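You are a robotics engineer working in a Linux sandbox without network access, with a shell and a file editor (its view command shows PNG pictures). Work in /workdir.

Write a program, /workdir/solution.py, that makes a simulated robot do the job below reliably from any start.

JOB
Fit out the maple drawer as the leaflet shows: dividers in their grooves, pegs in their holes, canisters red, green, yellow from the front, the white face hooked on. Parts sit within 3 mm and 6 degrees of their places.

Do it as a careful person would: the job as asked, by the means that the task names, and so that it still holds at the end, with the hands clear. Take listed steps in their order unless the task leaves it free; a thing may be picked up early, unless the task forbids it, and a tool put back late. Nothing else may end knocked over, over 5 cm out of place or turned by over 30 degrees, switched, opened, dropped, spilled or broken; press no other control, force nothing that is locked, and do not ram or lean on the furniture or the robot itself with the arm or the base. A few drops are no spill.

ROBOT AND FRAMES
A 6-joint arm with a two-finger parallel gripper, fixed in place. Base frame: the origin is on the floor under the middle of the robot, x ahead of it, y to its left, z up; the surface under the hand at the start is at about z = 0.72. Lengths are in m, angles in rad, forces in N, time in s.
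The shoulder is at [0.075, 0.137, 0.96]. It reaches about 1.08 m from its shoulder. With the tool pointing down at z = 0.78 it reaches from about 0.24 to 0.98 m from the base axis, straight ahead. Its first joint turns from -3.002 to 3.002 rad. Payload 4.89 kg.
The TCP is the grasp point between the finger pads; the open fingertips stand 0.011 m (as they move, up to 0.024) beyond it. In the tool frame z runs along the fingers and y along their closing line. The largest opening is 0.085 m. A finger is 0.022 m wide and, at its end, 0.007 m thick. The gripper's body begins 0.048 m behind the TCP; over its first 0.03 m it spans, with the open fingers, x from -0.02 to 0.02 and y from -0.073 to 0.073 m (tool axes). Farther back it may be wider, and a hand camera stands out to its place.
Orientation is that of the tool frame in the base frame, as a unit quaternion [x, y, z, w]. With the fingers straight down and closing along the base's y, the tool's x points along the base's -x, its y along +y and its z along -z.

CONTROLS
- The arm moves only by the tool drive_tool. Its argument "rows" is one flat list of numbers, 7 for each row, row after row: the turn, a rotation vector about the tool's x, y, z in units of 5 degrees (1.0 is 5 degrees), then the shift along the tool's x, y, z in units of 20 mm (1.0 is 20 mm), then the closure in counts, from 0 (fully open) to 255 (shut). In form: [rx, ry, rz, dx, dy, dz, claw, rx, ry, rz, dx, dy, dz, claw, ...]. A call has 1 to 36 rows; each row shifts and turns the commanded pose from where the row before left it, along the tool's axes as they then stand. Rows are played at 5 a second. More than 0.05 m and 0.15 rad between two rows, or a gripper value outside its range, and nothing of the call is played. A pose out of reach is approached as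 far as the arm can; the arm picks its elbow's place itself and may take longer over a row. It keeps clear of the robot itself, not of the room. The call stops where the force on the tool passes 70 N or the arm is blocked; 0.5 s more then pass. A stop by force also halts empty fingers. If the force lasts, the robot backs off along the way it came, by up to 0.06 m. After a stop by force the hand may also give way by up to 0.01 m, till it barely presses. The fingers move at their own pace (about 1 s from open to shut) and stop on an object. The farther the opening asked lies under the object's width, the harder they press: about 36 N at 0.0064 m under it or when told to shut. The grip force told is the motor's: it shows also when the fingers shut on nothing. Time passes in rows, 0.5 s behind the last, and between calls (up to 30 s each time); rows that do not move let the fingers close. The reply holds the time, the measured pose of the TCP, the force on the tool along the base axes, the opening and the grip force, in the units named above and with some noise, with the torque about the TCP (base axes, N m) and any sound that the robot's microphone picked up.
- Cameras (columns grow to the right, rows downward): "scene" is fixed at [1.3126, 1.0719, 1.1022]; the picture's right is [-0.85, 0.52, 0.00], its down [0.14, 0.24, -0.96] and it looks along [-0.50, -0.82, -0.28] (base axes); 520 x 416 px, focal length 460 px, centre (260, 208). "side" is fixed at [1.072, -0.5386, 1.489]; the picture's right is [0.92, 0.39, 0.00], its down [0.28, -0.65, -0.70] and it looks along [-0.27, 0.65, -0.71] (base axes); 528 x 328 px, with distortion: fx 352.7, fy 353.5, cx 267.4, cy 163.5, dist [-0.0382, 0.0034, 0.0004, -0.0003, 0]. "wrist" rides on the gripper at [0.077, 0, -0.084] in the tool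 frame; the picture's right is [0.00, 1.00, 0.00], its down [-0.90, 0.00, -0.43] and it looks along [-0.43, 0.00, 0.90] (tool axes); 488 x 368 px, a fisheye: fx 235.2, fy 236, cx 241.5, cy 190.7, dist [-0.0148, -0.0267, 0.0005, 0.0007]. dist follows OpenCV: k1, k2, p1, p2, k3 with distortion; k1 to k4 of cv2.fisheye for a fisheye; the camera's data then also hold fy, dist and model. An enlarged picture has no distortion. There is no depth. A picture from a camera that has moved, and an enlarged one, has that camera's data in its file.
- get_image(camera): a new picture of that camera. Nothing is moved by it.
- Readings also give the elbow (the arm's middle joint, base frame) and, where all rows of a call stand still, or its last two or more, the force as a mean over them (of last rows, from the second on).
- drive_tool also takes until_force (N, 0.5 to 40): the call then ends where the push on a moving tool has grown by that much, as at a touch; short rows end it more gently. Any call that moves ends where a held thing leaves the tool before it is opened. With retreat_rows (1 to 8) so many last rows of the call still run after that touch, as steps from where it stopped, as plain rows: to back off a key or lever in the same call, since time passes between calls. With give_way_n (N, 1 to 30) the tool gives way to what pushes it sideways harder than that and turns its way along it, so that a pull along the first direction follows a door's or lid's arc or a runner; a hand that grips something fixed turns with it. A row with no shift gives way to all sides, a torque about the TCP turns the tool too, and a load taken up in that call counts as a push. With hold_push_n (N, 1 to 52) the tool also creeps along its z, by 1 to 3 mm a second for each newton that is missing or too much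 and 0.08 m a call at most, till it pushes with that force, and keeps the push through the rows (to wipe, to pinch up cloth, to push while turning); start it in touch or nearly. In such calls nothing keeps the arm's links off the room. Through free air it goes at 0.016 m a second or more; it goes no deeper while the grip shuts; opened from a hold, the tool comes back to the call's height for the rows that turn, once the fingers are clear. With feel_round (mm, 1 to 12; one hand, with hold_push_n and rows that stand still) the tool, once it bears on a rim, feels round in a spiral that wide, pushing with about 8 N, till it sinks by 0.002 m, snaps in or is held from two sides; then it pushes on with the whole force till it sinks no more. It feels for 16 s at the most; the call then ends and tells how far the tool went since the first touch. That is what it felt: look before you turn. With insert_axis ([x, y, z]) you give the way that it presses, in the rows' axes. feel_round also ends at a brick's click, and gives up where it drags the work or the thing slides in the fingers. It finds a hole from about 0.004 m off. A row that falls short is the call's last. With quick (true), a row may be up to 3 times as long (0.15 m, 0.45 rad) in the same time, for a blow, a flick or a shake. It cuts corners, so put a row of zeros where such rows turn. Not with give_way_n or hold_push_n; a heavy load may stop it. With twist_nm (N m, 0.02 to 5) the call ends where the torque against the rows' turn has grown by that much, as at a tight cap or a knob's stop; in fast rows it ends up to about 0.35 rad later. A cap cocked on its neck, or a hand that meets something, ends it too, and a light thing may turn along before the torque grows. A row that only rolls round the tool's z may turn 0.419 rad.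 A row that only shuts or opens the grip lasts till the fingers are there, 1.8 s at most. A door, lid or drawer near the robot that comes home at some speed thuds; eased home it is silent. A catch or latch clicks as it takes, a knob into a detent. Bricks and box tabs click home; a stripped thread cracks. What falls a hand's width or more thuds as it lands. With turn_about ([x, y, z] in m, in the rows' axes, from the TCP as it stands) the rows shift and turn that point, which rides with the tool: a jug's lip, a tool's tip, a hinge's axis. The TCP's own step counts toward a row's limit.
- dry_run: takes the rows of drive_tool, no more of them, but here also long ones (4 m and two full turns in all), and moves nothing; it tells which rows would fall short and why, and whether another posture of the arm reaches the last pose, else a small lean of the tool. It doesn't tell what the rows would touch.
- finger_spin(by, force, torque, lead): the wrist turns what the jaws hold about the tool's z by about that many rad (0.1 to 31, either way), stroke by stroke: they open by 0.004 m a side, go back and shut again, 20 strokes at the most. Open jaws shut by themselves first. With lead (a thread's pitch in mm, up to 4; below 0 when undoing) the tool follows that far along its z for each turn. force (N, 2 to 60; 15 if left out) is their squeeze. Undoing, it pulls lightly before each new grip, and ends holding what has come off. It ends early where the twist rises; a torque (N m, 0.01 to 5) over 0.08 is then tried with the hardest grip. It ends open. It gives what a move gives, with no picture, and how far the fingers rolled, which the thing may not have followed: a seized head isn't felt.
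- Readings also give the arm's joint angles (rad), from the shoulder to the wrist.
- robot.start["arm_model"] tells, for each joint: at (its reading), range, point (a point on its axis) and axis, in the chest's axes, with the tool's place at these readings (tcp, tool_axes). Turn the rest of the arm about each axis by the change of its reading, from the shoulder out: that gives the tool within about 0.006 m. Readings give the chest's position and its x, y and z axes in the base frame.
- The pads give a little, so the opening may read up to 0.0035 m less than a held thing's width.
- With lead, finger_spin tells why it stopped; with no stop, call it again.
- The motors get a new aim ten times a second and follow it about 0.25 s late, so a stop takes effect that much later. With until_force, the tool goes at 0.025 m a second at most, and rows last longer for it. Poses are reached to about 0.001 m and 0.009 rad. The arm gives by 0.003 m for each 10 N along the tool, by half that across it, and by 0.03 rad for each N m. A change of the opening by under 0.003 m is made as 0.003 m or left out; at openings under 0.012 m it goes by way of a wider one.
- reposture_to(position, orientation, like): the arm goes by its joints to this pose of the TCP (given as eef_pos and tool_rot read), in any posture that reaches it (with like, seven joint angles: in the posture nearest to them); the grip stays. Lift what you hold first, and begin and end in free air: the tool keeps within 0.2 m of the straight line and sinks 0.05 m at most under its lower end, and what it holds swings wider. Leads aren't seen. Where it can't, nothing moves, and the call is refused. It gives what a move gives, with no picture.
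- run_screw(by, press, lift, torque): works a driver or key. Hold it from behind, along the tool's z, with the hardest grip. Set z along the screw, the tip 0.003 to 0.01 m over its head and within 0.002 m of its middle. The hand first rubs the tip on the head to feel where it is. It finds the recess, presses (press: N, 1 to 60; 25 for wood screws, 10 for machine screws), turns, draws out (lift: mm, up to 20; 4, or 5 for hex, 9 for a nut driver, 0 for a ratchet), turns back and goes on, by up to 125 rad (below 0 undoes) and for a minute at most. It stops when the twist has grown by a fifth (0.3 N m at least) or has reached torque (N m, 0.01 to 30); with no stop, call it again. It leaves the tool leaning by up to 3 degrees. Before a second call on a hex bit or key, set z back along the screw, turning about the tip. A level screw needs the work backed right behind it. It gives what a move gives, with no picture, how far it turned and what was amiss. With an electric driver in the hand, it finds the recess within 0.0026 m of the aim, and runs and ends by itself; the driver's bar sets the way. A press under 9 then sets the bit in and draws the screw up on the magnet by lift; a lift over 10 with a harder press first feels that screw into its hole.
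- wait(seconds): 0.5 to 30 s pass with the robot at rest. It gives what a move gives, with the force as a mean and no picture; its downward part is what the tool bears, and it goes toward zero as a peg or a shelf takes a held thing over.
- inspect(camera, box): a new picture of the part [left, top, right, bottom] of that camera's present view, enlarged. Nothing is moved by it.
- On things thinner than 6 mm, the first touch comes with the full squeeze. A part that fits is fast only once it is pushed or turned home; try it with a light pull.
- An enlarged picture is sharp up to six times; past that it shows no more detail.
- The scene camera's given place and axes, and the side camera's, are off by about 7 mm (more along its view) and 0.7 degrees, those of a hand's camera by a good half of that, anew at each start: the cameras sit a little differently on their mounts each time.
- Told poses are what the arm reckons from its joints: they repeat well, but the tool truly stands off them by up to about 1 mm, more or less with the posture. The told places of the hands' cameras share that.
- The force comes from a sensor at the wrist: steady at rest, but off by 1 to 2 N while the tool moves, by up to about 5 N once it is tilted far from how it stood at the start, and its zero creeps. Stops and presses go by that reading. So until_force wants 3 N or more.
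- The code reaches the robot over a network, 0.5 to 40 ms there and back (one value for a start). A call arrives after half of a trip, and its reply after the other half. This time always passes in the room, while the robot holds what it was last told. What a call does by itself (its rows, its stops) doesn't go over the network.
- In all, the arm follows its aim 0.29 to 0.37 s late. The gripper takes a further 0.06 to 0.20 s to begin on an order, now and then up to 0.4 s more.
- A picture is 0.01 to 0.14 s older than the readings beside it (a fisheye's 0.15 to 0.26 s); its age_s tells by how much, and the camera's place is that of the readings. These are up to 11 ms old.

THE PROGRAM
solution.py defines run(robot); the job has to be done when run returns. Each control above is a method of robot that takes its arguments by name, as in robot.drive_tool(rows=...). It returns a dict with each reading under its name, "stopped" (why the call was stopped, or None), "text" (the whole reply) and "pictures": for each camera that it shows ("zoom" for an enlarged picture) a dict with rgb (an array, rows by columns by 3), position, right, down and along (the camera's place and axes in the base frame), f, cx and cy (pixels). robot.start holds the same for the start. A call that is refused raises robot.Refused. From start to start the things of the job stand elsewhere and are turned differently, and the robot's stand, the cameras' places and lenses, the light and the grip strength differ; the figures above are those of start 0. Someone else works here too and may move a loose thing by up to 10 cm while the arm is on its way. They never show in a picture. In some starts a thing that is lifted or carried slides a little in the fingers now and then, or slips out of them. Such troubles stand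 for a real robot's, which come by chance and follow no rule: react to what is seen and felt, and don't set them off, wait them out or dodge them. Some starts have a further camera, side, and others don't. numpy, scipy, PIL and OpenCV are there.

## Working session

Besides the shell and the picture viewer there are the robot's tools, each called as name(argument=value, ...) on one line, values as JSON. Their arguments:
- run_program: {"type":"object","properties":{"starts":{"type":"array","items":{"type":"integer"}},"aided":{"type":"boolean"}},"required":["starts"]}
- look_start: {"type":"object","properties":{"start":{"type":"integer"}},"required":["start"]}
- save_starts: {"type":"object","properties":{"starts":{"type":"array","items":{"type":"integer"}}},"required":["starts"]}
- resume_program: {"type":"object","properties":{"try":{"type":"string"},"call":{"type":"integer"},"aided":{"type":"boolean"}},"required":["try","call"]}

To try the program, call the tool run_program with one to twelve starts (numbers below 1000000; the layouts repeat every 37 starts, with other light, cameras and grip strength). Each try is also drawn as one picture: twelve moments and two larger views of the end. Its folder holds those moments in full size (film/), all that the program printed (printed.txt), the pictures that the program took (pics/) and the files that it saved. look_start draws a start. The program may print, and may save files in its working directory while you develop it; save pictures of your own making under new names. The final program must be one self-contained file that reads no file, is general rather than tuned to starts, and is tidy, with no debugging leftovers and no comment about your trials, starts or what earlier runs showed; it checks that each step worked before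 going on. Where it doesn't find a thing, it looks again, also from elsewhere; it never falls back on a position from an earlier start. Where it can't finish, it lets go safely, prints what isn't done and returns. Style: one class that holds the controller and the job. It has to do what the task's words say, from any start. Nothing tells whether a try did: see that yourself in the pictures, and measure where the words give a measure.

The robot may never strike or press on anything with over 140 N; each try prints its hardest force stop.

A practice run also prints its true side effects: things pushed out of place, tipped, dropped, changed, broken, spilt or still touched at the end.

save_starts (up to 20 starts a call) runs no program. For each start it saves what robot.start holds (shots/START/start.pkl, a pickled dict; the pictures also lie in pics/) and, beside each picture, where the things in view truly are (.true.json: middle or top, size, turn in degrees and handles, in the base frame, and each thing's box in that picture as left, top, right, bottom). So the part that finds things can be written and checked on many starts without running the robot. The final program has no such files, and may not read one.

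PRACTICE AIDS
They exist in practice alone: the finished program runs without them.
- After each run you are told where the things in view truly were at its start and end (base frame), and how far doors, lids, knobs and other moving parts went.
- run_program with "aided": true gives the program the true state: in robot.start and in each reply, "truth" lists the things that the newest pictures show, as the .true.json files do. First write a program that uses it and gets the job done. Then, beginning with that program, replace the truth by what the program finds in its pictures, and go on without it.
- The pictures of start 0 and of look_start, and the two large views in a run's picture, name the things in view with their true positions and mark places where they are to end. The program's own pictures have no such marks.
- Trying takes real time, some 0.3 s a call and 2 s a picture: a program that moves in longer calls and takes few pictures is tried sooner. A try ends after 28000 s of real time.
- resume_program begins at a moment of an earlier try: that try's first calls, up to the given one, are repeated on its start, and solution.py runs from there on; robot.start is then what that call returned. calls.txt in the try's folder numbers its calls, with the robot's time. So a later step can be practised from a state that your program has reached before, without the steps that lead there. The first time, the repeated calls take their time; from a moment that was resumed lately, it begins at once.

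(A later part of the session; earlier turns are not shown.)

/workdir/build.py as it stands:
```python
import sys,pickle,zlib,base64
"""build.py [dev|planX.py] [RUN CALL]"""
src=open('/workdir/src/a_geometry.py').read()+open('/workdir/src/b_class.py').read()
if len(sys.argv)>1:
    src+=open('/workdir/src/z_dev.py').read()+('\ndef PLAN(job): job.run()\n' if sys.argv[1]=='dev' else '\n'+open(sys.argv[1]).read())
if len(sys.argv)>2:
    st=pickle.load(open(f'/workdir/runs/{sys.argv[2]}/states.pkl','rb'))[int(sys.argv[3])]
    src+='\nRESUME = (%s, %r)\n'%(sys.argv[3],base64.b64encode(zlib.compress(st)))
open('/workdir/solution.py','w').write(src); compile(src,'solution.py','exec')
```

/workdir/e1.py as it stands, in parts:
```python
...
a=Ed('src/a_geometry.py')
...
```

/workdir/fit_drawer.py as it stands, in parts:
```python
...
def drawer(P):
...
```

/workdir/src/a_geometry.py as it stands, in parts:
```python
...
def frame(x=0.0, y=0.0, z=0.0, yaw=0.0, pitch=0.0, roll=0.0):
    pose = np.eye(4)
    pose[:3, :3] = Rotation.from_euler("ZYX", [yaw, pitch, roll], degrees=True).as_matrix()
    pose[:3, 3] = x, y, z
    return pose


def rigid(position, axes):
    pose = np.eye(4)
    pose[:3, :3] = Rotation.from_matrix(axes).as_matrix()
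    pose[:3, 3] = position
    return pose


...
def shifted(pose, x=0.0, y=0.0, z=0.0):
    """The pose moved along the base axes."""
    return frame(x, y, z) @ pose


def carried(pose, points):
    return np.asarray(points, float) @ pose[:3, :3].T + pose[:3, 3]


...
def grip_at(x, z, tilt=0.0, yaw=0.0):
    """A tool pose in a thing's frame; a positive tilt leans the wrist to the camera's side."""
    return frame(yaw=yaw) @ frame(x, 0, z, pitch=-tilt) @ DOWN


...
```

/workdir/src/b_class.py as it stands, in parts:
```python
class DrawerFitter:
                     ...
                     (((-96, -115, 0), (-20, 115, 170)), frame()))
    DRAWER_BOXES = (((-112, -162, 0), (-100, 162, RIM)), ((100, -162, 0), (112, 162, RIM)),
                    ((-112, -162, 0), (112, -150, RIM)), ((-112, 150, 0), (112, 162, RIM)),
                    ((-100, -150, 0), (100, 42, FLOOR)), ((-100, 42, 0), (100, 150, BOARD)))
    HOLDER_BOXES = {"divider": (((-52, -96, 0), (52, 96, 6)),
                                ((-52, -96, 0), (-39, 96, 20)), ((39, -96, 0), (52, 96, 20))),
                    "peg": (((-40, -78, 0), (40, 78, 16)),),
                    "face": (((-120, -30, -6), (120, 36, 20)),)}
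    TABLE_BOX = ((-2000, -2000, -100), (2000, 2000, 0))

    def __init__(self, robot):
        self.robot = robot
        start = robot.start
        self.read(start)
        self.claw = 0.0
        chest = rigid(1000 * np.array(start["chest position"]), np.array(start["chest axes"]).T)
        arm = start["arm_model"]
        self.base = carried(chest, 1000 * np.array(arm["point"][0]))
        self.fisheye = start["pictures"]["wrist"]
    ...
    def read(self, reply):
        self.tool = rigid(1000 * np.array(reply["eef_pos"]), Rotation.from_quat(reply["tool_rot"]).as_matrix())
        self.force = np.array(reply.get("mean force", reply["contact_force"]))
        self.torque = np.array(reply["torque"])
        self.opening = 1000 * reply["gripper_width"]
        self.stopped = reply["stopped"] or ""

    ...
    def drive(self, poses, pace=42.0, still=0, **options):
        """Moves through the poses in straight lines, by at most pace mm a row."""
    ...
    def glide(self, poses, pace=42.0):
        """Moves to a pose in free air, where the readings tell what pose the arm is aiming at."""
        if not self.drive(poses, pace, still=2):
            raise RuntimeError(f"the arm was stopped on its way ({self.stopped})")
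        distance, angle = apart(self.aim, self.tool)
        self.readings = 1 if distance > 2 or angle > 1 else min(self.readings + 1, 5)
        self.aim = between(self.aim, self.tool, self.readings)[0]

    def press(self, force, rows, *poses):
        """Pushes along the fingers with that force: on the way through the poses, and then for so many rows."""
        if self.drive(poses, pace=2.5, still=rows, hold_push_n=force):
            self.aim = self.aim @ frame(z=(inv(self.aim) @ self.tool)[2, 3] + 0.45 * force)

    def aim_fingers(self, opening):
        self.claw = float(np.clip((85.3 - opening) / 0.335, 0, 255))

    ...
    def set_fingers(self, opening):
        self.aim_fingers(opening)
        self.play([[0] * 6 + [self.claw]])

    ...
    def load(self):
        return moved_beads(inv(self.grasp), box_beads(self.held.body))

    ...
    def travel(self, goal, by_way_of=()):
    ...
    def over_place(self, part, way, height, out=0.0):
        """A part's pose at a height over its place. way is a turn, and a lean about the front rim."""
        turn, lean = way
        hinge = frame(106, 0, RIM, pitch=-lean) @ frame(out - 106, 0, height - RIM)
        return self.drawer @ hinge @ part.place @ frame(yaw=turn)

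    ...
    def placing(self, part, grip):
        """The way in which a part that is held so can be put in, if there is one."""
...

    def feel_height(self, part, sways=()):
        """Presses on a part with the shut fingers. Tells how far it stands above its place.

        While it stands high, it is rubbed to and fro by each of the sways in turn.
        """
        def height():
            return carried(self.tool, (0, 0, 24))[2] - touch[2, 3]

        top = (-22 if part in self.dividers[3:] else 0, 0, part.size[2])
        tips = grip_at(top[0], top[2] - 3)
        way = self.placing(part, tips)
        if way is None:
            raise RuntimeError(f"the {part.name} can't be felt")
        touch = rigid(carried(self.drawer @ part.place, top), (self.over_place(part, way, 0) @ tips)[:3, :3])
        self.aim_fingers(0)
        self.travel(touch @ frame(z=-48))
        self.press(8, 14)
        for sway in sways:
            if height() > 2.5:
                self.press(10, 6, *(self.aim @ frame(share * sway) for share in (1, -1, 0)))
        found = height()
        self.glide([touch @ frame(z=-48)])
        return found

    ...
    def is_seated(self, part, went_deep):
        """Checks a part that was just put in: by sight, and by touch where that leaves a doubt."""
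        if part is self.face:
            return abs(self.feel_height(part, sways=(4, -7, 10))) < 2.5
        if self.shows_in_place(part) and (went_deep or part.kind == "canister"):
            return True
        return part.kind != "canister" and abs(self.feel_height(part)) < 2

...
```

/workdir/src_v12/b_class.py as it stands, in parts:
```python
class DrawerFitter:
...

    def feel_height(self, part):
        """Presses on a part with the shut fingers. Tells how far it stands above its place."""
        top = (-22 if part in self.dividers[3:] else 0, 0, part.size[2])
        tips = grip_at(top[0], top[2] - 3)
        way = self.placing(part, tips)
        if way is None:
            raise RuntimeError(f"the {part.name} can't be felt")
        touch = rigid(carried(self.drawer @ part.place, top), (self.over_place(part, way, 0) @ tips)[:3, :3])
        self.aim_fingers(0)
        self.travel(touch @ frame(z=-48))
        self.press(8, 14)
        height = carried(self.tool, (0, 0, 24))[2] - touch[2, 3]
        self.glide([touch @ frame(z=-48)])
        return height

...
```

View /workdir/runs/048_start108/film.png

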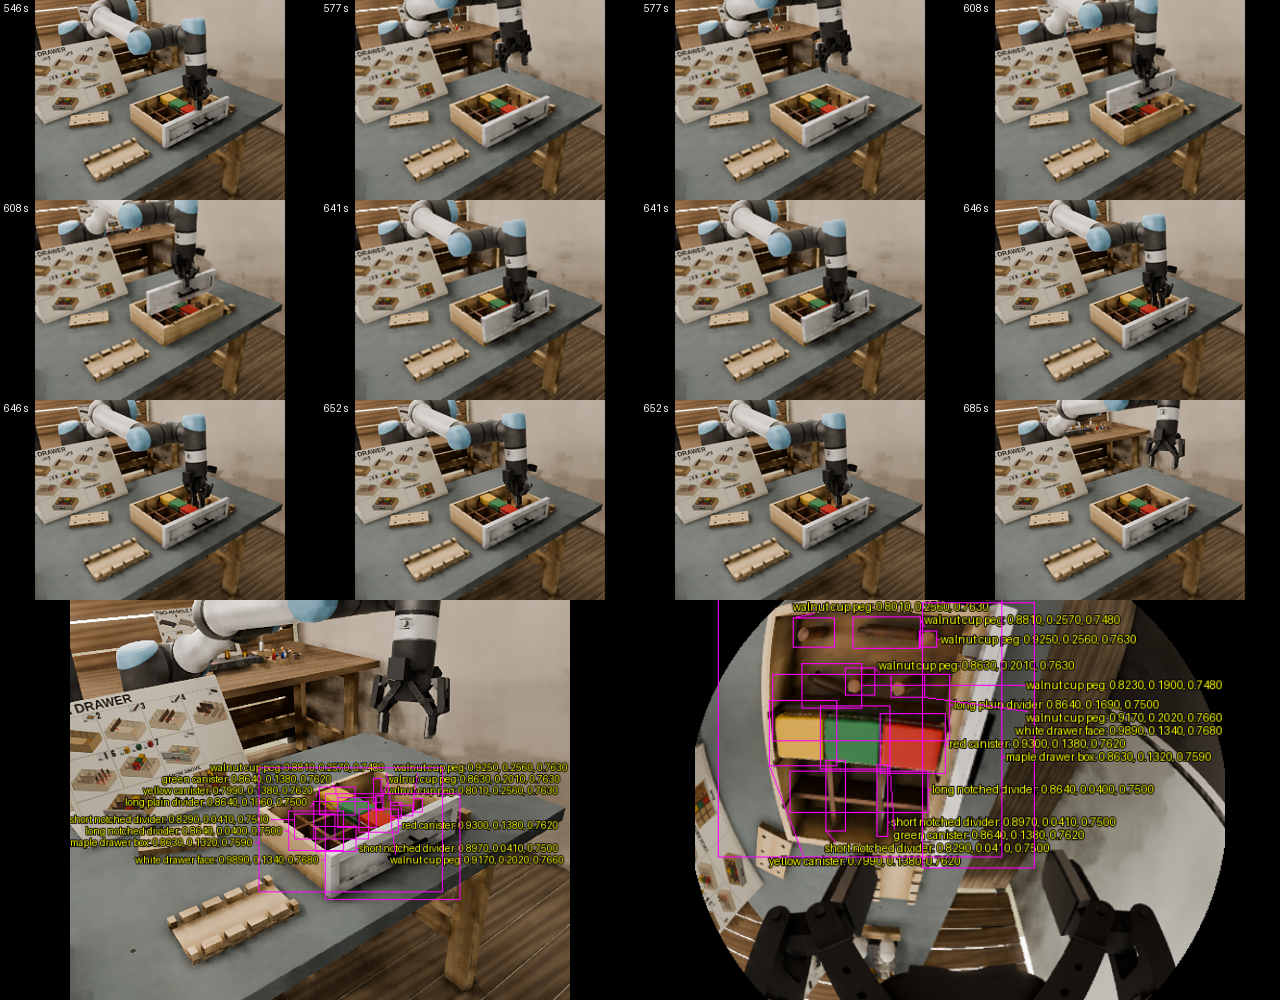

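```bash
cd /workdir && export OMP_NUM_THREADS=1 && python3 - <<'E'
import pickle,cv2,numpy as np
LOG,P=pickle.load(open('runs/048_start108/log.pkl','rb'))
print(list(P))
ims=[]
for n in (365,375,383,392,398,407,424,426,433):
    if n not in P: continue
    im=cv2.resize(cv2.imdecode(P[n],1),(430,430)); cv2.putText(im,str(n),(5,25),0,.9,(0,255,255),2); ims.append(im)
while len(ims)%3: ims.append(ims[0]*0)
cv2.imwrite('view/a.png',np.vstack([np.hstack(ims[i:i+3]) for i in range(0,len(ims),3)]))
E
```

```text
[353, 355, 357, 359, 361, 363, 365, 367, 369, 375, 383, 388, 389, 391, 392, 398, 403, 404, 406, 407, 422, 424, 426, 428, 430, 432, 434, 436]
```

View /workdir/view/a.png

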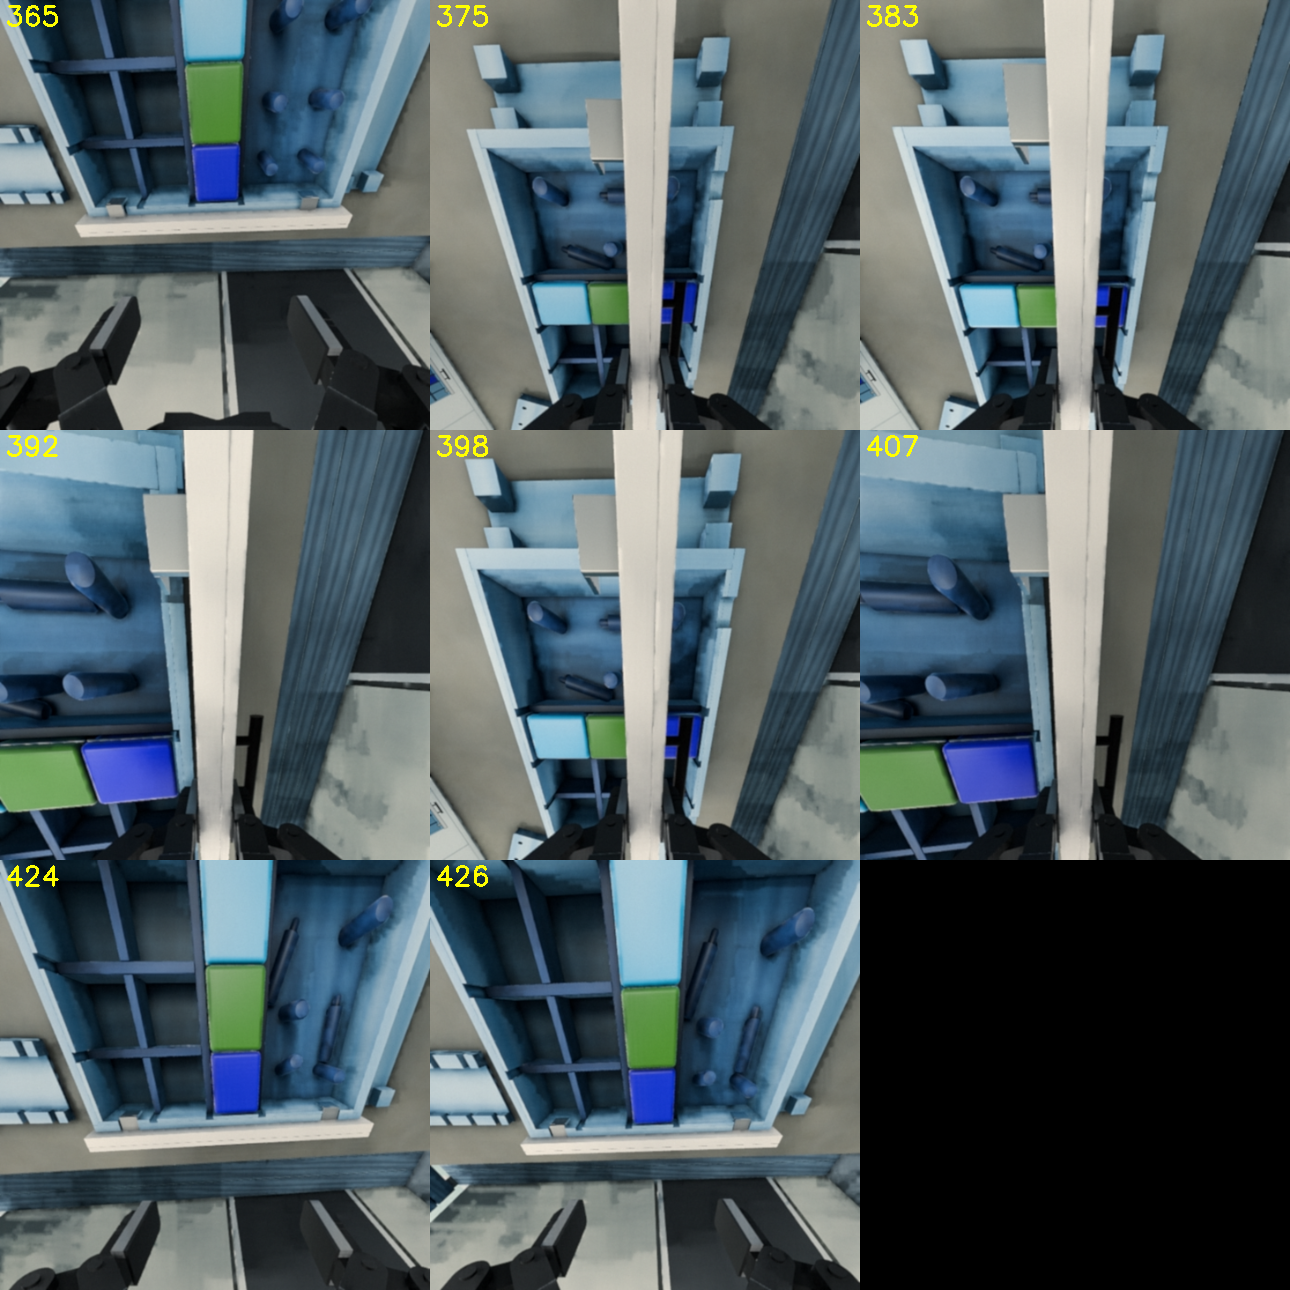

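```bash
cd /workdir && export OMP_NUM_THREADS=1 && cat > planG.py <<'E'
def PLAN(job):
    part=job.face; part.pose=job.drawer@part.place; self=job
    top=(0,0,90); tips=grip_at(0,87); way=self.placing(part,tips)
    touch=rigid(carried(self.drawer@part.place,top),(self.over_place(part,way,0)@tips)[:3,:3])
    self.aim_fingers(0); self.travel(touch@frame(z=-48))
    for F in (8,12,16,20,25,30,38):
        self.press(F,14 if F==8 else 6); h=carried(self.tool,(0,0,24))[2]-touch[2,3]; print('F',F,'h %.1f'%h,self.force)
        if h<2.5: break
    self.glide([touch@frame(z=-48)])
E
python3 build.py planG.py 046_start108 350
```

```text
(no output)
```

resume_program(try="046_start108", call=350, aided=true)

```text
start 108: the program ran to its end; ended at 564 s after 9 calls; force stops 0; side effects: none; picture: runs/049_start108/film.png
truly, at the start (base frame, m): long notched divider middle [0.933, -0.151, 0.748], turned 88.0 degrees; long plain divider middle [0.934, -0.111, 0.748], turned 88.0 degrees; long plain divider middle [0.932, -0.191, 0.748], turned 88.0 degrees; short notched divider middle [0.93, -0.271, 0.748], turned 88.0 degrees; short notched divider middle [0.931, -0.231, 0.748], turned 88.0 degrees; walnut cup peg middle [0.645, -0.227, 0.759], turned 65.0 degrees; walnut cup peg middle [0.601, -0.207, 0.759], turned 65.0 degrees; walnut cup peg middle [0.668, -0.177, 0.759], turned 65.0 degrees; walnut cup peg middle [0.624, -0.157, 0.759], turned 65.0 degrees; walnut cup peg middle [0.691, -0.127, 0.759], turned 65.0 degrees; walnut cup peg middle [0.647, -0.107, 0.759], turned 65.0 degrees; red canister middle [0.865, 0.521, 0.754], turned 105.0 degrees; green canister middle [0.777, 0.454, 0.754], turned -12.0 degrees; yellow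 canister middle [0.996, 0.494, 0.754], turned 74.0 degrees; white drawer face middle [0.862, 0.347, 0.771], turned -179.0 degrees; peg block middle [0.646, -0.167, 0.728], turned 65.0 degrees
truly, at the end (base frame, m): long notched divider middle [0.866, 0.04, 0.75], turned 90.0 degrees; long plain divider middle [0.866, 0.106, 0.75], turned 90.0 degrees; long plain divider middle [0.866, 0.169, 0.75], turned 90.0 degrees; short notched divider middle [0.899, 0.041, 0.75], turned -180.0 degrees; short notched divider middle [0.832, 0.041, 0.75], turned -180.0 degrees; walnut cup peg middle [0.803, 0.256, 0.763], turned 90.0 degrees; walnut cup peg middle [0.865, 0.202, 0.763], turned 90.0 degrees; walnut cup peg middle [0.803, 0.201, 0.763], turned 90.0 degrees; walnut cup peg middle [0.926, 0.256, 0.763], turned 90.0 degrees; walnut cup peg middle [0.865, 0.256, 0.763], turned 90.0 degrees; walnut cup peg middle [0.927, 0.202, 0.763], turned 90.0 degrees; red canister middle [0.932, 0.139, 0.762], turned 91.0 degrees; green canister middle [0.866, 0.138, 0.762], turned -90.0 degrees; yellow canister middle [0.801, 0.138, 0.762], turned 90.0 degrees; white drawer face middle [0.992, 0.132, 0.773], turned 90.0 degrees; maple drawer box middle [0.865, 0.132, 0.759], turned 90.0 degrees
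F 12 h 6.5 [-2.34 -0.09 11.28]
F 16 h 6.5 [-3.18 -0.1  15.06]
F 20 h 6.5 [-5.11  0.46 18.92]
F 25 h 6.3 [-5.56 -0.15 23.31]
F 30 h 6.2 [-6.39 -0.17 28.1 ]
F 38 h 6.1 [-11.38  -0.52  35.79]

END t564 real 26 done xxxxxxxxxxxxxx-
```

```bash
cd /workdir && cut -c1-200 runs/049_start108/dev.txt
```

```text
  #351 t548.8 3r [978.2 130.2 859.1] F [0.46, -0.49, -0.69] T [0.11, 0.04, 0.02] w0.0 
  #352 t552.2 14r hold_push_n=8 [980.9 130.4 842.8] F [-0.52, -0.34, 5.13] T [-0.01, 0.13, 0.01] w0.0 
F 8 h 6.6 [-0.52 -0.34  5.13]
  #353 t554.0 6r hold_push_n=12 [981.1 130.4 842.7] F [-2.34, -0.09, 11.28] T [0.06, 0.13, 0.01] w0.0 
F 12 h 6.5 [-2.34 -0.09 11.28]
  #354 t555.8 6r hold_push_n=16 [981.3 130.4 842.7] F [-3.18, -0.1, 15.06] T [0.05, 0.2, 0.0] w0.0 
F 16 h 6.5 [-3.18 -0.1  15.06]
  #355 t557.6 6r hold_push_n=20 [981.5 130.3 842.7] F [-5.11, 0.46, 18.92] T [0.08, 0.24, 0.0] w0.0 
F 20 h 6.5 [-5.11  0.46 18.92]
  #356 t559.4 6r hold_push_n=25 [982.3 130.1 842.5] F [-5.56, -0.15, 23.31] T [0.01, 0.18, 0.0] w0.0 
F 25 h 6.3 [-5.56 -0.15 23.31]
  #357 t561.2 6r hold_push_n=30 [982.4 130.1 842.4] F [-6.39, -0.17, 28.1] T [0.01, 0.12, 0.01] w0.0 
F 30 h 6.2 [-6.39 -0.17 28.1 ]
  #358 t563.0 6r hold_push_n=38 [982.6 130.1 842.3] F [-11.38, -0.52, 35.79] T [0.01, 0.32, 0.02] w0.0 
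F 38 h 6.1 [-11.38  -0.52  35.79]
  #359 t564.2 3r [978.7 129.6 854.4] F [0.25, -0.31, -0.39] T [0.01, 0.03, 0.01] w0.0 
```

```bash
cd /workdir && export OMP_NUM_THREADS=1 && cat > planG.py <<'E'
def PLAN(job):
    f=job.face; self=job; f.pose=job.drawer@f.place
    def tr(tag):
        out={}
        for cam in ('scene',):
            job.robot.get_image(camera=cam)
            for t in job.robot.truth:
                if 'face' in t['name'] or 'drawer box' in t['name']: out[t['name'][:5]]=[round(1000*c) for c in t['centre']]+[t['yaw'],t['tilt']]
        print('TR',tag,out)
    print('H',job.feel_height(f,sways=(-4,7,-10)))
    for off in (3,-3,4.5,-4.5,2,-2,7):
        above=self.aim
        self.set_fingers(32); self.glide([above@frame(z=35.5)],pace=8); self.set_fingers(0)
        up=shifted(self.aim,z=22); self.drive([up],pace=3,still=2); self.drive([up@frame(off)],pace=3,still=2); self.drive([shifted(up@frame(off),z=-10)],pace=3,still=2)
        self.set_fingers(28); self.glide([above])
        tr('placed %s'%off)
        print('H',job.feel_height(f,sways=(4,-7,10)))
        tr('end')
E
python3 build.py planG.py 046_start108 350
```

```text
(no output)
```

resume_program(try="046_start108", call=350, aided=true)

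```text
start 108: the program ran to its end; ended at 707 s after 98 calls; force stops 0; side effects: none; picture: runs/050_start108/film.png
truly, at the start (base frame, m): long notched divider middle [0.933, -0.151, 0.748], turned 88.0 degrees; long plain divider middle [0.934, -0.111, 0.748], turned 88.0 degrees; long plain divider middle [0.932, -0.191, 0.748], turned 88.0 degrees; short notched divider middle [0.93, -0.271, 0.748], turned 88.0 degrees; short notched divider middle [0.931, -0.231, 0.748], turned 88.0 degrees; walnut cup peg middle [0.645, -0.227, 0.759], turned 65.0 degrees; walnut cup peg middle [0.601, -0.207, 0.759], turned 65.0 degrees; walnut cup peg middle [0.668, -0.177, 0.759], turned 65.0 degrees; walnut cup peg middle [0.624, -0.157, 0.759], turned 65.0 degrees; walnut cup peg middle [0.691, -0.127, 0.759], turned 65.0 degrees; walnut cup peg middle [0.647, -0.107, 0.759], turned 65.0 degrees; red canister middle [0.865, 0.521, 0.754], turned 105.0 degrees; green canister middle [0.777, 0.454, 0.754], turned -12.0 degrees; yellow canister middle [0.996, 0.494, 0.754], turned 74.0 degrees; white drawer face middle [0.862, 0.347, 0.771], turned -179.0 degrees; peg block middle [0.646, -0.167, 0.728], turned 65.0 degrees
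truly, at the end (base frame, m): long notched divider middle [0.865, 0.046, 0.75], turned 90.0 degrees; long plain divider middle [0.866, 0.112, 0.75], turned 90.0 degrees; long plain divider middle [0.867, 0.175, 0.75], turned 90.0 degrees; short notched divider middle [0.899, 0.046, 0.75], turned 180.0 degrees; short notched divider middle [0.831, 0.047, 0.75], turned 179.0 degrees; walnut cup peg middle [0.804, 0.262, 0.763], turned 90.0 degrees; walnut cup peg middle [0.867, 0.207, 0.763], turned 90.0 degrees; walnut cup peg middle [0.804, 0.208, 0.763], turned 90.0 degrees; walnut cup peg middle [0.928, 0.261, 0.763], turned 90.0 degrees; walnut cup peg middle [0.866, 0.262, 0.763], turned 90.0 degrees; walnut cup peg middle [0.928, 0.207, 0.763], turned 90.0 degrees; red canister middle [0.933, 0.144, 0.762], turned 90.0 degrees; green canister middle [0.867, 0.144, 0.762], turned -90.0 degrees; yellow canister middle [0.802, 0.144, 0.762], turned 90.0 degrees; white drawer face middle [0.992, 0.138, 0.768], turned 90.0 degrees; maple drawer box middle [0.866, 0.138, 0.759], turned 90.0 degrees
TR placed -2 {'white': [992, 136, 768, 89.0, 0], 'maple': [866, 137, 759, 89.0, 0]}
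H 0.616435466258622
TR end {'white': [992, 136, 768, 89.0, 1], 'maple': [866, 137, 759, 89.0, 0]}
TR placed 7 {'white': [992, 138, 768, 90.0, 0], 'maple': [866, 138, 759, 90.0, 0]}
H 0.4160965262681202
TR end {'white': [992, 138, 768, 90.0, 1], 'maple': [866, 138, 759, 90.0, 0]}

END t707 real 239 done xxxxxxxxxxxxxx-
```

```bash
cd /workdir && grep "hold_push\|^TR\|^H\|Error" runs/050_start108/dev.txt | cut -c1-150
```

```text
  #352 t552.2 14r hold_push_n=8 [980.9 130.4 842.8] F [-0.52, -0.34, 5.13] T [-0.01, 0.13, 0.01] w0.0 
  #353 t555.6 14r hold_push_n=10 [981.7 131.5 836.7] F [-2.36, 2.87, 8.57] T [0.03, 0.08, 0.04] w0.0 
H 0.5210120460388907
TR placed 3 {'white': [992, 138, 768, 91.0, 0], 'maple': [867, 136, 759, 91.0, 0]}
  #365 t575.8 14r hold_push_n=8 [982.  129.9 836.8] F [-0.14, -0.48, 4.17] T [0.12, 0.05, 0.03] w0.0 
H 0.6112745103113184
TR end {'white': [992, 138, 768, 91.0, 1], 'maple': [867, 136, 759, 91.0, 0]}
TR placed -3 {'white': [992, 139, 768, 91.0, 1], 'maple': [866, 137, 759, 91.0, 0]}
  #378 t596.0 14r hold_push_n=8 [982.7 129.8 836.8] F [-0.46, -0.38, 4.34] T [0.01, 0.13, 0.03] w0.0 
H 0.6159981729402944
TR end {'white': [992, 139, 767, 91.0, 1], 'maple': [866, 137, 759, 91.0, 0]}
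TR placed 4.5 {'white': [992, 146, 778, 91.0, 4], 'maple': [866, 141, 759, 92.0, 0]}
  #391 t615.0 14r hold_push_n=8 [981.5 129.8 846.7] F [-0.43, -0.95, 5.75] T [0.21, 0.11, 0.04] w0.0 
  #392 t618.4 14r hold_push_n=10 [981.1 129.3 846.5] F [-0.83, -2.1, 10.16] T [0.21, 0.09, 0.07] w0.0 
  #393 t622.6 18r hold_push_n=10 [981.8 132.  846.7] F [0.32, 2.75, 10.12] T [0.28, 0.1, 0.03] w0.0 
  #394 t627.8 23r hold_push_n=10 [981.8 125.8 846.3] F [-0.03, -8.18, 9.94] T [0.06, 0.11, 0.06] w0.0 
H 10.131487249026918
TR end {'white': [993, 146, 778, 91.0, 4], 'maple': [866, 141, 759, 92.0, 0]}
TR placed -4.5 {'white': [992, 141, 768, 90.0, 1], 'maple': [866, 139, 759, 90.0, 0]}
  #407 t647.1 14r hold_push_n=8 [981.9 130.  836.7] F [-0.94, -0.35, 4.14] T [0.16, 0.06, 0.05] w0.0 
H 0.5260856203290132
TR end {'white': [992, 141, 767, 90.0, 1], 'maple': [866, 139, 759, 90.0, 0]}
TR placed 2 {'white': [992, 138, 768, 90.0, 1], 'maple': [866, 138, 759, 90.0, 0]}
  #420 t666.4 14r hold_push_n=8 [982.1 130.1 836.6] F [-0.72, -0.27, 4.31] T [-0.01, 0.07, 0.03] w0.0 
H 0.43055673432797903
TR end {'white': [992, 138, 767, 90.0, 1], 'maple': [866, 138, 759, 90.0, 0]}
TR placed -2 {'white': [992, 136, 768, 89.0, 0], 'maple': [866, 137, 759, 89.0, 0]}
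  #433 t685.3 14r hold_push_n=8 [982.  130.  836.8] F [-0.59, -0.84, 4.17] T [0.07, 0.1, 0.05] w0.0 
H 0.616435466258622
TR end {'white': [992, 136, 768, 89.0, 1], 'maple': [866, 137, 759, 89.0, 0]}
TR placed 7 {'white': [992, 138, 768, 90.0, 0], 'maple': [866, 138, 759, 90.0, 0]}
  #446 t705.4 14r hold_push_n=8 [981.8 130.4 836.6] F [-0.84, -0.1, 4.18] T [0.03, 0.09, 0.03] w0.0 
H 0.4160965262681202
TR end {'white': [992, 138, 768, 90.0, 1], 'maple': [866, 138, 759, 90.0, 0]}
```

```bash
cd /workdir && export OMP_NUM_THREADS=1 && python3 - <<'E'
p='src/b_class.py'
s=open(p).read()
s=s.replace('''    def feel_height(self, part, sways=()):
        """Presses on a part with the shut fingers. Tells how far it stands above its place.

        While it stands high, it is rubbed to and fro by each of the sways in turn.
        """
''','''    def feel_height(self, part):
        """Presses on a part with the shut fingers. Tells how far it stands above its place.

        A face that stands high is rubbed along the wall and toward it, till its hooks drop into their notches.
        """
''')
s=s.replace('''        for sway in sways:
            if height() > 2.5:
                self.press(10, 6, *(self.aim @ frame(share * sway) for share in (1, -1, 0)))
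''','''        for stroke in self.FACE_STROKES if part is self.face else ():
            if height() > 2.5:
                self.press(10, 6, *(self.aim @ frame(*step) for step in stroke), self.aim)
''')
s=s.replace("abs(self.feel_height(part, sways=(4, -7, 10))) < 2.5","abs(self.feel_height(part)) < 2.5")
s=s.replace('''    TABLE_BOX = ((-2000, -2000, -100), (2000, 2000, 0))
''','''    TABLE_BOX = ((-2000, -2000, -100), (2000, 2000, 0))
    FACE_STROKES = (((4, 0), (-4, 0)), ((0, -5),), ((-7, 0), (7, 0)), ((10, 0), (-10, 0)), ((0, -8),))
''')
open(p,'w').write(s)
E
sed -i 's/,sways=([^)]*)//g; s/for off in (3,-3,4.5,-4.5,2,-2,7)/for off in (3,-3,4.5,-6,6,-7)/; s/up=shifted(self.aim,z=22)/up=shifted(self.aim,z=24)/' planG.py; python3 build.py planG.py 046_start108 350
```

```text
(no output)
```

resume_program(try="046_start108", call=350, aided=true)

```text
start 108: the program ran to its end; ended at 714 s after 92 calls; force stops 0; side effects: none; picture: runs/051_start108/film.png
truly, at the start (base frame, m): long notched divider middle [0.933, -0.151, 0.748], turned 88.0 degrees; long plain divider middle [0.934, -0.111, 0.748], turned 88.0 degrees; long plain divider middle [0.932, -0.191, 0.748], turned 88.0 degrees; short notched divider middle [0.93, -0.271, 0.748], turned 88.0 degrees; short notched divider middle [0.931, -0.231, 0.748], turned 88.0 degrees; walnut cup peg middle [0.645, -0.227, 0.759], turned 65.0 degrees; walnut cup peg middle [0.601, -0.207, 0.759], turned 65.0 degrees; walnut cup peg middle [0.668, -0.177, 0.759], turned 65.0 degrees; walnut cup peg middle [0.624, -0.157, 0.759], turned 65.0 degrees; walnut cup peg middle [0.691, -0.127, 0.759], turned 65.0 degrees; walnut cup peg middle [0.647, -0.107, 0.759], turned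 65.0 degrees; red canister middle [0.865, 0.521, 0.754], turned 105.0 degrees; green canister middle [0.777, 0.454, 0.754], turned -12.0 degrees; yellow canister middle [0.996, 0.494, 0.754], turned 74.0 degrees; white drawer face middle [0.862, 0.347, 0.771], turned -179.0 degrees; peg block middle [0.646, -0.167, 0.728], turned 65.0 degrees
truly, at the end (base frame, m): long notched divider middle [0.867, 0.043, 0.75], turned 90.0 degrees; long plain divider middle [0.868, 0.108, 0.75], turned 90.0 degrees; long plain divider middle [0.868, 0.171, 0.75], turned 90.0 degrees; short notched divider middle [0.901, 0.043, 0.75], turned 180.0 degrees; short notched divider middle [0.833, 0.043, 0.75], turned 180.0 degrees; walnut cup peg middle [0.806, 0.258, 0.763], turned 90.0 degrees; walnut cup peg middle [0.869, 0.204, 0.763], turned 90.0 degrees; walnut cup peg middle [0.806, 0.204, 0.763], turned 90.0 degrees; walnut cup peg middle [0.93, 0.258, 0.763], turned 90.0 degrees; walnut cup peg middle [0.868, 0.258, 0.763], turned 90.0 degrees; walnut cup peg middle [0.93, 0.204, 0.763], turned 90.0 degrees; red canister middle [0.935, 0.14, 0.762], turned 90.0 degrees; green canister middle [0.869, 0.14, 0.762], turned -90.0 degrees; yellow canister middle [0.804, 0.141, 0.762], turned 90.0 degrees; white drawer face middle [0.994, 0.139, 0.773], turned 90.0 degrees; maple drawer box middle [0.868, 0.135, 0.759], turned 90.0 degrees
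TR placed 6 {'white': [991, 142, 774, 90.0, 0], 'maple': [866, 135, 759, 90.0, 0]}
H 6.406541505898986
TR end {'white': [992, 140, 773, 90.0, 1], 'maple': [866, 135, 759, 90.0, 0]}
TR placed -7 {'white': [993, 138, 774, 90.0, 0], 'maple': [868, 135, 759, 90.0, 0]}
H 6.12082113369695
TR end {'white': [994, 139, 773, 90.0, 1], 'maple': [868, 135, 759, 90.0, 0]}

END t714 real 237 done xxxxxxxxxxxxxx-
```

```bash
cd /workdir && grep "hold_push\|^TR\|^H\|Error" runs/051_start108/dev.txt | cut -c1-150
```

```text
  #352 t552.2 14r hold_push_n=8 [980.9 130.4 842.8] F [-0.52, -0.34, 5.13] T [-0.01, 0.13, 0.01] w0.0 
  #353 t555.6 14r hold_push_n=10 [982.2 129.  836.7] F [-1.5, -2.01, 9.88] T [-0.01, 0.14, 0.07] w0.0 
H 0.5208211336969271
TR placed 3 {'white': [993, 139, 768, 91.0, 1], 'maple': [867, 136, 759, 91.0, 0]}
  #365 t575.1 14r hold_push_n=8 [981.4 130.1 836.9] F [-0.57, -0.25, 4.12] T [0.02, 0.14, 0.04] w0.0 
H 0.7309154781390816
TR end {'white': [993, 139, 767, 91.0, 1], 'maple': [867, 136, 759, 91.0, 0]}
TR placed -3 {'white': [991, 140, 768, 91.0, 1], 'maple': [865, 137, 759, 91.0, 0]}
  #378 t595.2 14r hold_push_n=8 [981.6 130.5 836.7] F [-1.06, -0.54, 4.06] T [0.19, 0.09, 0.06] w0.0 
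H 0.4973750445153655
TR end {'white': [992, 140, 767, 91.0, 1], 'maple': [865, 137, 759, 91.0, 0]}
TR placed 4.5 {'white': [992, 137, 768, 91.0, 1], 'maple': [866, 137, 759, 91.0, 0]}
  #391 t615.1 14r hold_push_n=8 [981.7 130.1 836.9] F [-0.18, -0.66, 4.21] T [0.06, 0.14, 0.01] w0.0 
H 0.7159981729403171
TR end {'white': [992, 137, 768, 91.0, 1], 'maple': [866, 137, 759, 91.0, 0]}
TR placed -6 {'white': [992, 136, 768, 90.0, 1], 'maple': [866, 135, 759, 90.0, 0]}
  #404 t635.3 14r hold_push_n=8 [981.5 130.  836.8] F [-0.96, -0.56, 4.19] T [0.1, 0.08, 0.06] w0.0 
H 0.6211657297608326
TR end {'white': [992, 136, 768, 90.0, 1], 'maple': [866, 135, 759, 90.0, 0]}
TR placed 6 {'white': [991, 142, 774, 90.0, 0], 'maple': [866, 135, 759, 90.0, 0]}
  #417 t654.7 14r hold_push_n=8 [981.2 130.4 842.8] F [-0.89, -0.42, 5.0] T [0.01, 0.17, 0.06] w0.0 
  #418 t658.1 14r hold_push_n=10 [982.2 130.1 842.7] F [0.33, 1.16, 10.33] T [0.05, 0.0, 0.09] w0.0 
  #419 t660.7 10r hold_push_n=10 [981.2 130.  842.8] F [-3.07, -1.08, 9.81] T [0.09, 0.15, 0.09] w0.0 
  #420 t664.9 18r hold_push_n=10 [982.1 133.4 842.6] F [1.71, 4.67, 10.17] T [0.19, -0.04, 0.03] w0.0 
  #421 t669.9 22r hold_push_n=10 [982.2 126.7 842.5] F [-0.3, -6.87, 10.07] T [0.0, 0.08, 0.04] w0.0 
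  #422 t673.4 14r hold_push_n=10 [980.4 129.8 842.6] F [-5.78, -1.15, 9.43] T [0.04, 0.17, 0.02] w0.0 
H 6.406541505898986
TR end {'white': [992, 140, 773, 90.0, 1], 'maple': [866, 135, 759, 90.0, 0]}
TR placed -7 {'white': [993, 138, 774, 90.0, 0], 'maple': [868, 135, 759, 90.0, 0]}
  #435 t693.3 14r hold_push_n=8 [981.5 129.6 842.8] F [-0.71, -0.49, 4.85] T [0.02, 0.08, 0.0] w0.0 
  #436 t696.7 14r hold_push_n=10 [981.7 129.6 842.9] F [-0.57, -0.78, 10.18] T [0.02, 0.04, 0.07] w0.0 
  #437 t699.7 12r hold_push_n=10 [980.8 130.  842.7] F [-2.92, -0.92, 9.4] T [0.13, 0.04, 0.02] w0.0 
  #438 t703.9 18r hold_push_n=10 [981.6 132.6 842.9] F [0.35, 3.88, 10.06] T [0.1, 0.05, 0.02] w0.0 
  #439 t709.1 23r hold_push_n=10 [981.6 126.9 842.6] F [-2.26, -6.44, 9.69] T [0.12, 0.03, 0.07] w0.0 
  #440 t712.5 14r hold_push_n=10 [980.8 129.5 842.3] F [-3.83, -1.87, 9.38] T [0.09, 0.17, 0.04] w0.0 
H 6.12082113369695
TR end {'white': [994, 139, 773, 90.0, 1], 'maple': [868, 135, 759, 90.0, 0]}
```

```bash
cd /workdir && ls && wc -l src/*.py && awk 'length>120' src/a_geometry.py src/b_class.py | head; grep -n "def " src/b_class.py
```

```text
build.py
cases.pkl
dev.py
devlib.py
dl.sh
dr_all.py
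drawers.pkl
drops.py
e1.py
e2.py
e3.py
e4.py
e5.py
ed.py
efit.py
f2.py
f3.py
f4.py
fit_drawer.py
fit_rest.py
lay.py
layouts.pkl
lg.sh
lib0.py
mkD.sh
mock.py
mont.py
moved.py
ov.py
phys.py
pics
plan1.py
plan2.py
planD.py
planF.py
planG.py
planR.py
planS.py
plan_test.py
pv.py
reach.py
runs
shots
solution.py
src
src_v1
src_v10
src_v11
src_v12
src_v2
src_v3
src_v4
src_v5
src_v6
src_v7
src_v8
src_v9
st.py
start0
t1.py
t10.py
t11.py
t12.py
t13.py
t14.py
t15.py
t16.py
t17.py
t18.py
t19.py
t2.py
t20.py
t21.py
t22.py
t23.py
t24.py
t25.py
t26.py
t27.py
t28.py
t29.py
t3.py
t30.py
t31.py
t32.py
t33.py
t34.py
t35.py
t36.py
t37.py
t38.py
t39.py
t4.py
t40.py
t41.py
t42.py
t43.py
t44.py
t45.py
t46.py
t47.py
t48.py
t49.py
t5.py
t50.py
t6.py
t7.py
t8.py
t9.py
tab.py
tab2.py
trace.py
view
   741 src/a_geometry.py
  1358 src/b_class.py
    91 src/z_dev.py
  2190 total
19:    def __init__(self, robot):
41:    def list_parts(self):
48:        def part(name, kind, model, size, place, slot=None, ledge=None):
57:        def divider(name, model, place, slot):
82:    def read(self, reply):
89:    def play(self, rows, **options):
112:    def drive(self, poses, pace=42.0, still=0, **options):
123:    def glide(self, poses, pace=42.0):
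131:    def press(self, force, rows, *poses):
136:    def aim_fingers(self, opening):
139:    def aimed_opening(self):
142:    def set_fingers(self, opening):
146:    def things(self, but=None):
150:    def loose_things(self, but):
154:    def fixtures(self):
158:    def obstacles(self, but=None):
161:    def leaflet_obstacles(self):
166:    def load(self):
169:    def sag(self):
175:    def hand(self):
181:    def room(self, tool, hand, obstacles, slack=0):
189:    def bearing(self, pose):
192:    def drawn_in(self, pose, distance):
197:    def within_reach(self, pose):
205:    def clear_check(self, start, goal):
216:        def is_clear(poses, sag=0):
229:    def route(self, start, goal):
231:        def raised(pose, height):
234:        def options():
247:    def detour(self, start, goal, is_clear):
265:    def shortened(self, poses, is_clear):
272:    def rise(self, height, pace=42.0):
279:    def travel(self, goal, by_way_of=()):
293:    def camera_pose(picture):
297:    def look(self, points):
304:        def bent(flat, source, target):
327:    def look_round(self, pose, x, y, z):
331:    def look_at(self, part, pose, margin):
334:    def viewpoint(self, target, distance, yaw, tilt):
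340:    def view_from(self, target, distance, yaw=0.0, tilt=0.0):
345:    def views_round(self, target, distance, look):
362:    def blockers(self, seen):
371:    def pose_of(self, part):
376:    def survey(self):
407:    def calibrate(self, views):
417:        def misses(values):
431:    def track_drawer(self):
444:    def search_drawer(self):
445:        def judge(view, found):
457:    def note_drawer(self, pose):
463:    def look_at_leaflet(self):
467:    def find_leaflet(self, view):
479:    def search_leaflet(self):
490:    def search(self, model, around, reach, turns, judge):
500:    def find_in_holder(self, part):
515:    def measure(self, view, part, pose):
524:    def find_loose(self, part):
526:        def best_in(view, thing, found):
536:        def stand(thing):
539:        def judge(view, found):
556:    def note(self, part, pose):
562:    def surroundings(self, part, wide=False):
573:    def find_strayed(self, part):
592:    def study(self, part, pose):
615:    def tell_apart(self, sought, views, pose, blockers):
626:    def is_in_place(self, part):
631:    def lose(self, part):
636:    def locate(self, part):
648:    def has_strayed(part):
651:    def grips(self, part, pose):
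653:        def tilted(x, z, tilt):
676:    def pinches(self, part, pose):
685:    def holds(self, part, pose, rest):
716:    def choose(self, part, grips, rest=None):
749:    def way_to_take(self, part):
758:    def is_hidden(self, part):
765:    def check_place(self, part):
783:    def take(self, part, choice):
816:    def width_of(part, grasp):
821:    def release_width(self, part, grasp):
826:    def rests(self, part):
828:        def lying(**turn):
842:    def known_table(self):
846:    def table_spots(self, part, here, grasp, rest):
870:    def spots(self, part, here, grasp, rest):
872:        def can_return(tool):
889:    def set_down(self, part, rest):
906:    def would_help(self, part, *changes):
916:    def drags(self, part):
941:    def drag(self, part, tool, shift):
956:    def make_room(self, part):
978:    def leaflet_path(self, goal):
988:    def leaflet_aside(self, part):
990:        def helps(pose):
1004:    def leaflet_grip(self, path):
1015:    def move_leaflet(self, goal):
1040:    def stages(self, part):
1046:    def over_place(self, part, way, height, out=0.0):
1052:    def release_height(self, part, grip):
1059:    def placing(self, part, grip):
1074:    def round_the_back(self, goal):
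1082:    def level(self, part):
1109:    def grip_deeper(self, part, depth):
1117:    def sight(self, part):
1142:    def pressed(self, free):
1146:    def wiggle(self, pose, radius):
1154:    def put_in(self, part):
1160:        def tool_at(height, out=0.0):
1193:    def pass_stages(self, part, tool_at, radius):
1206:    def let_go(self, part, pose, above, opening=None):
1212:    def feel_height(self, part):
1217:        def height():
1238:    def shows_in_place(self, part):
1246:    def is_seated(self, part, went_deep):
1254:    def straighten(self, peg):
1274:    def look_over(self, part):
1284:    def take_stock(self):
1290:    def work_on(self, part):
1312:    def fit_part(self, part):
1328:    def complete(self, part):
1336:    def tidy_up(self):
1344:    def run(self):
1357:def run(robot):
```

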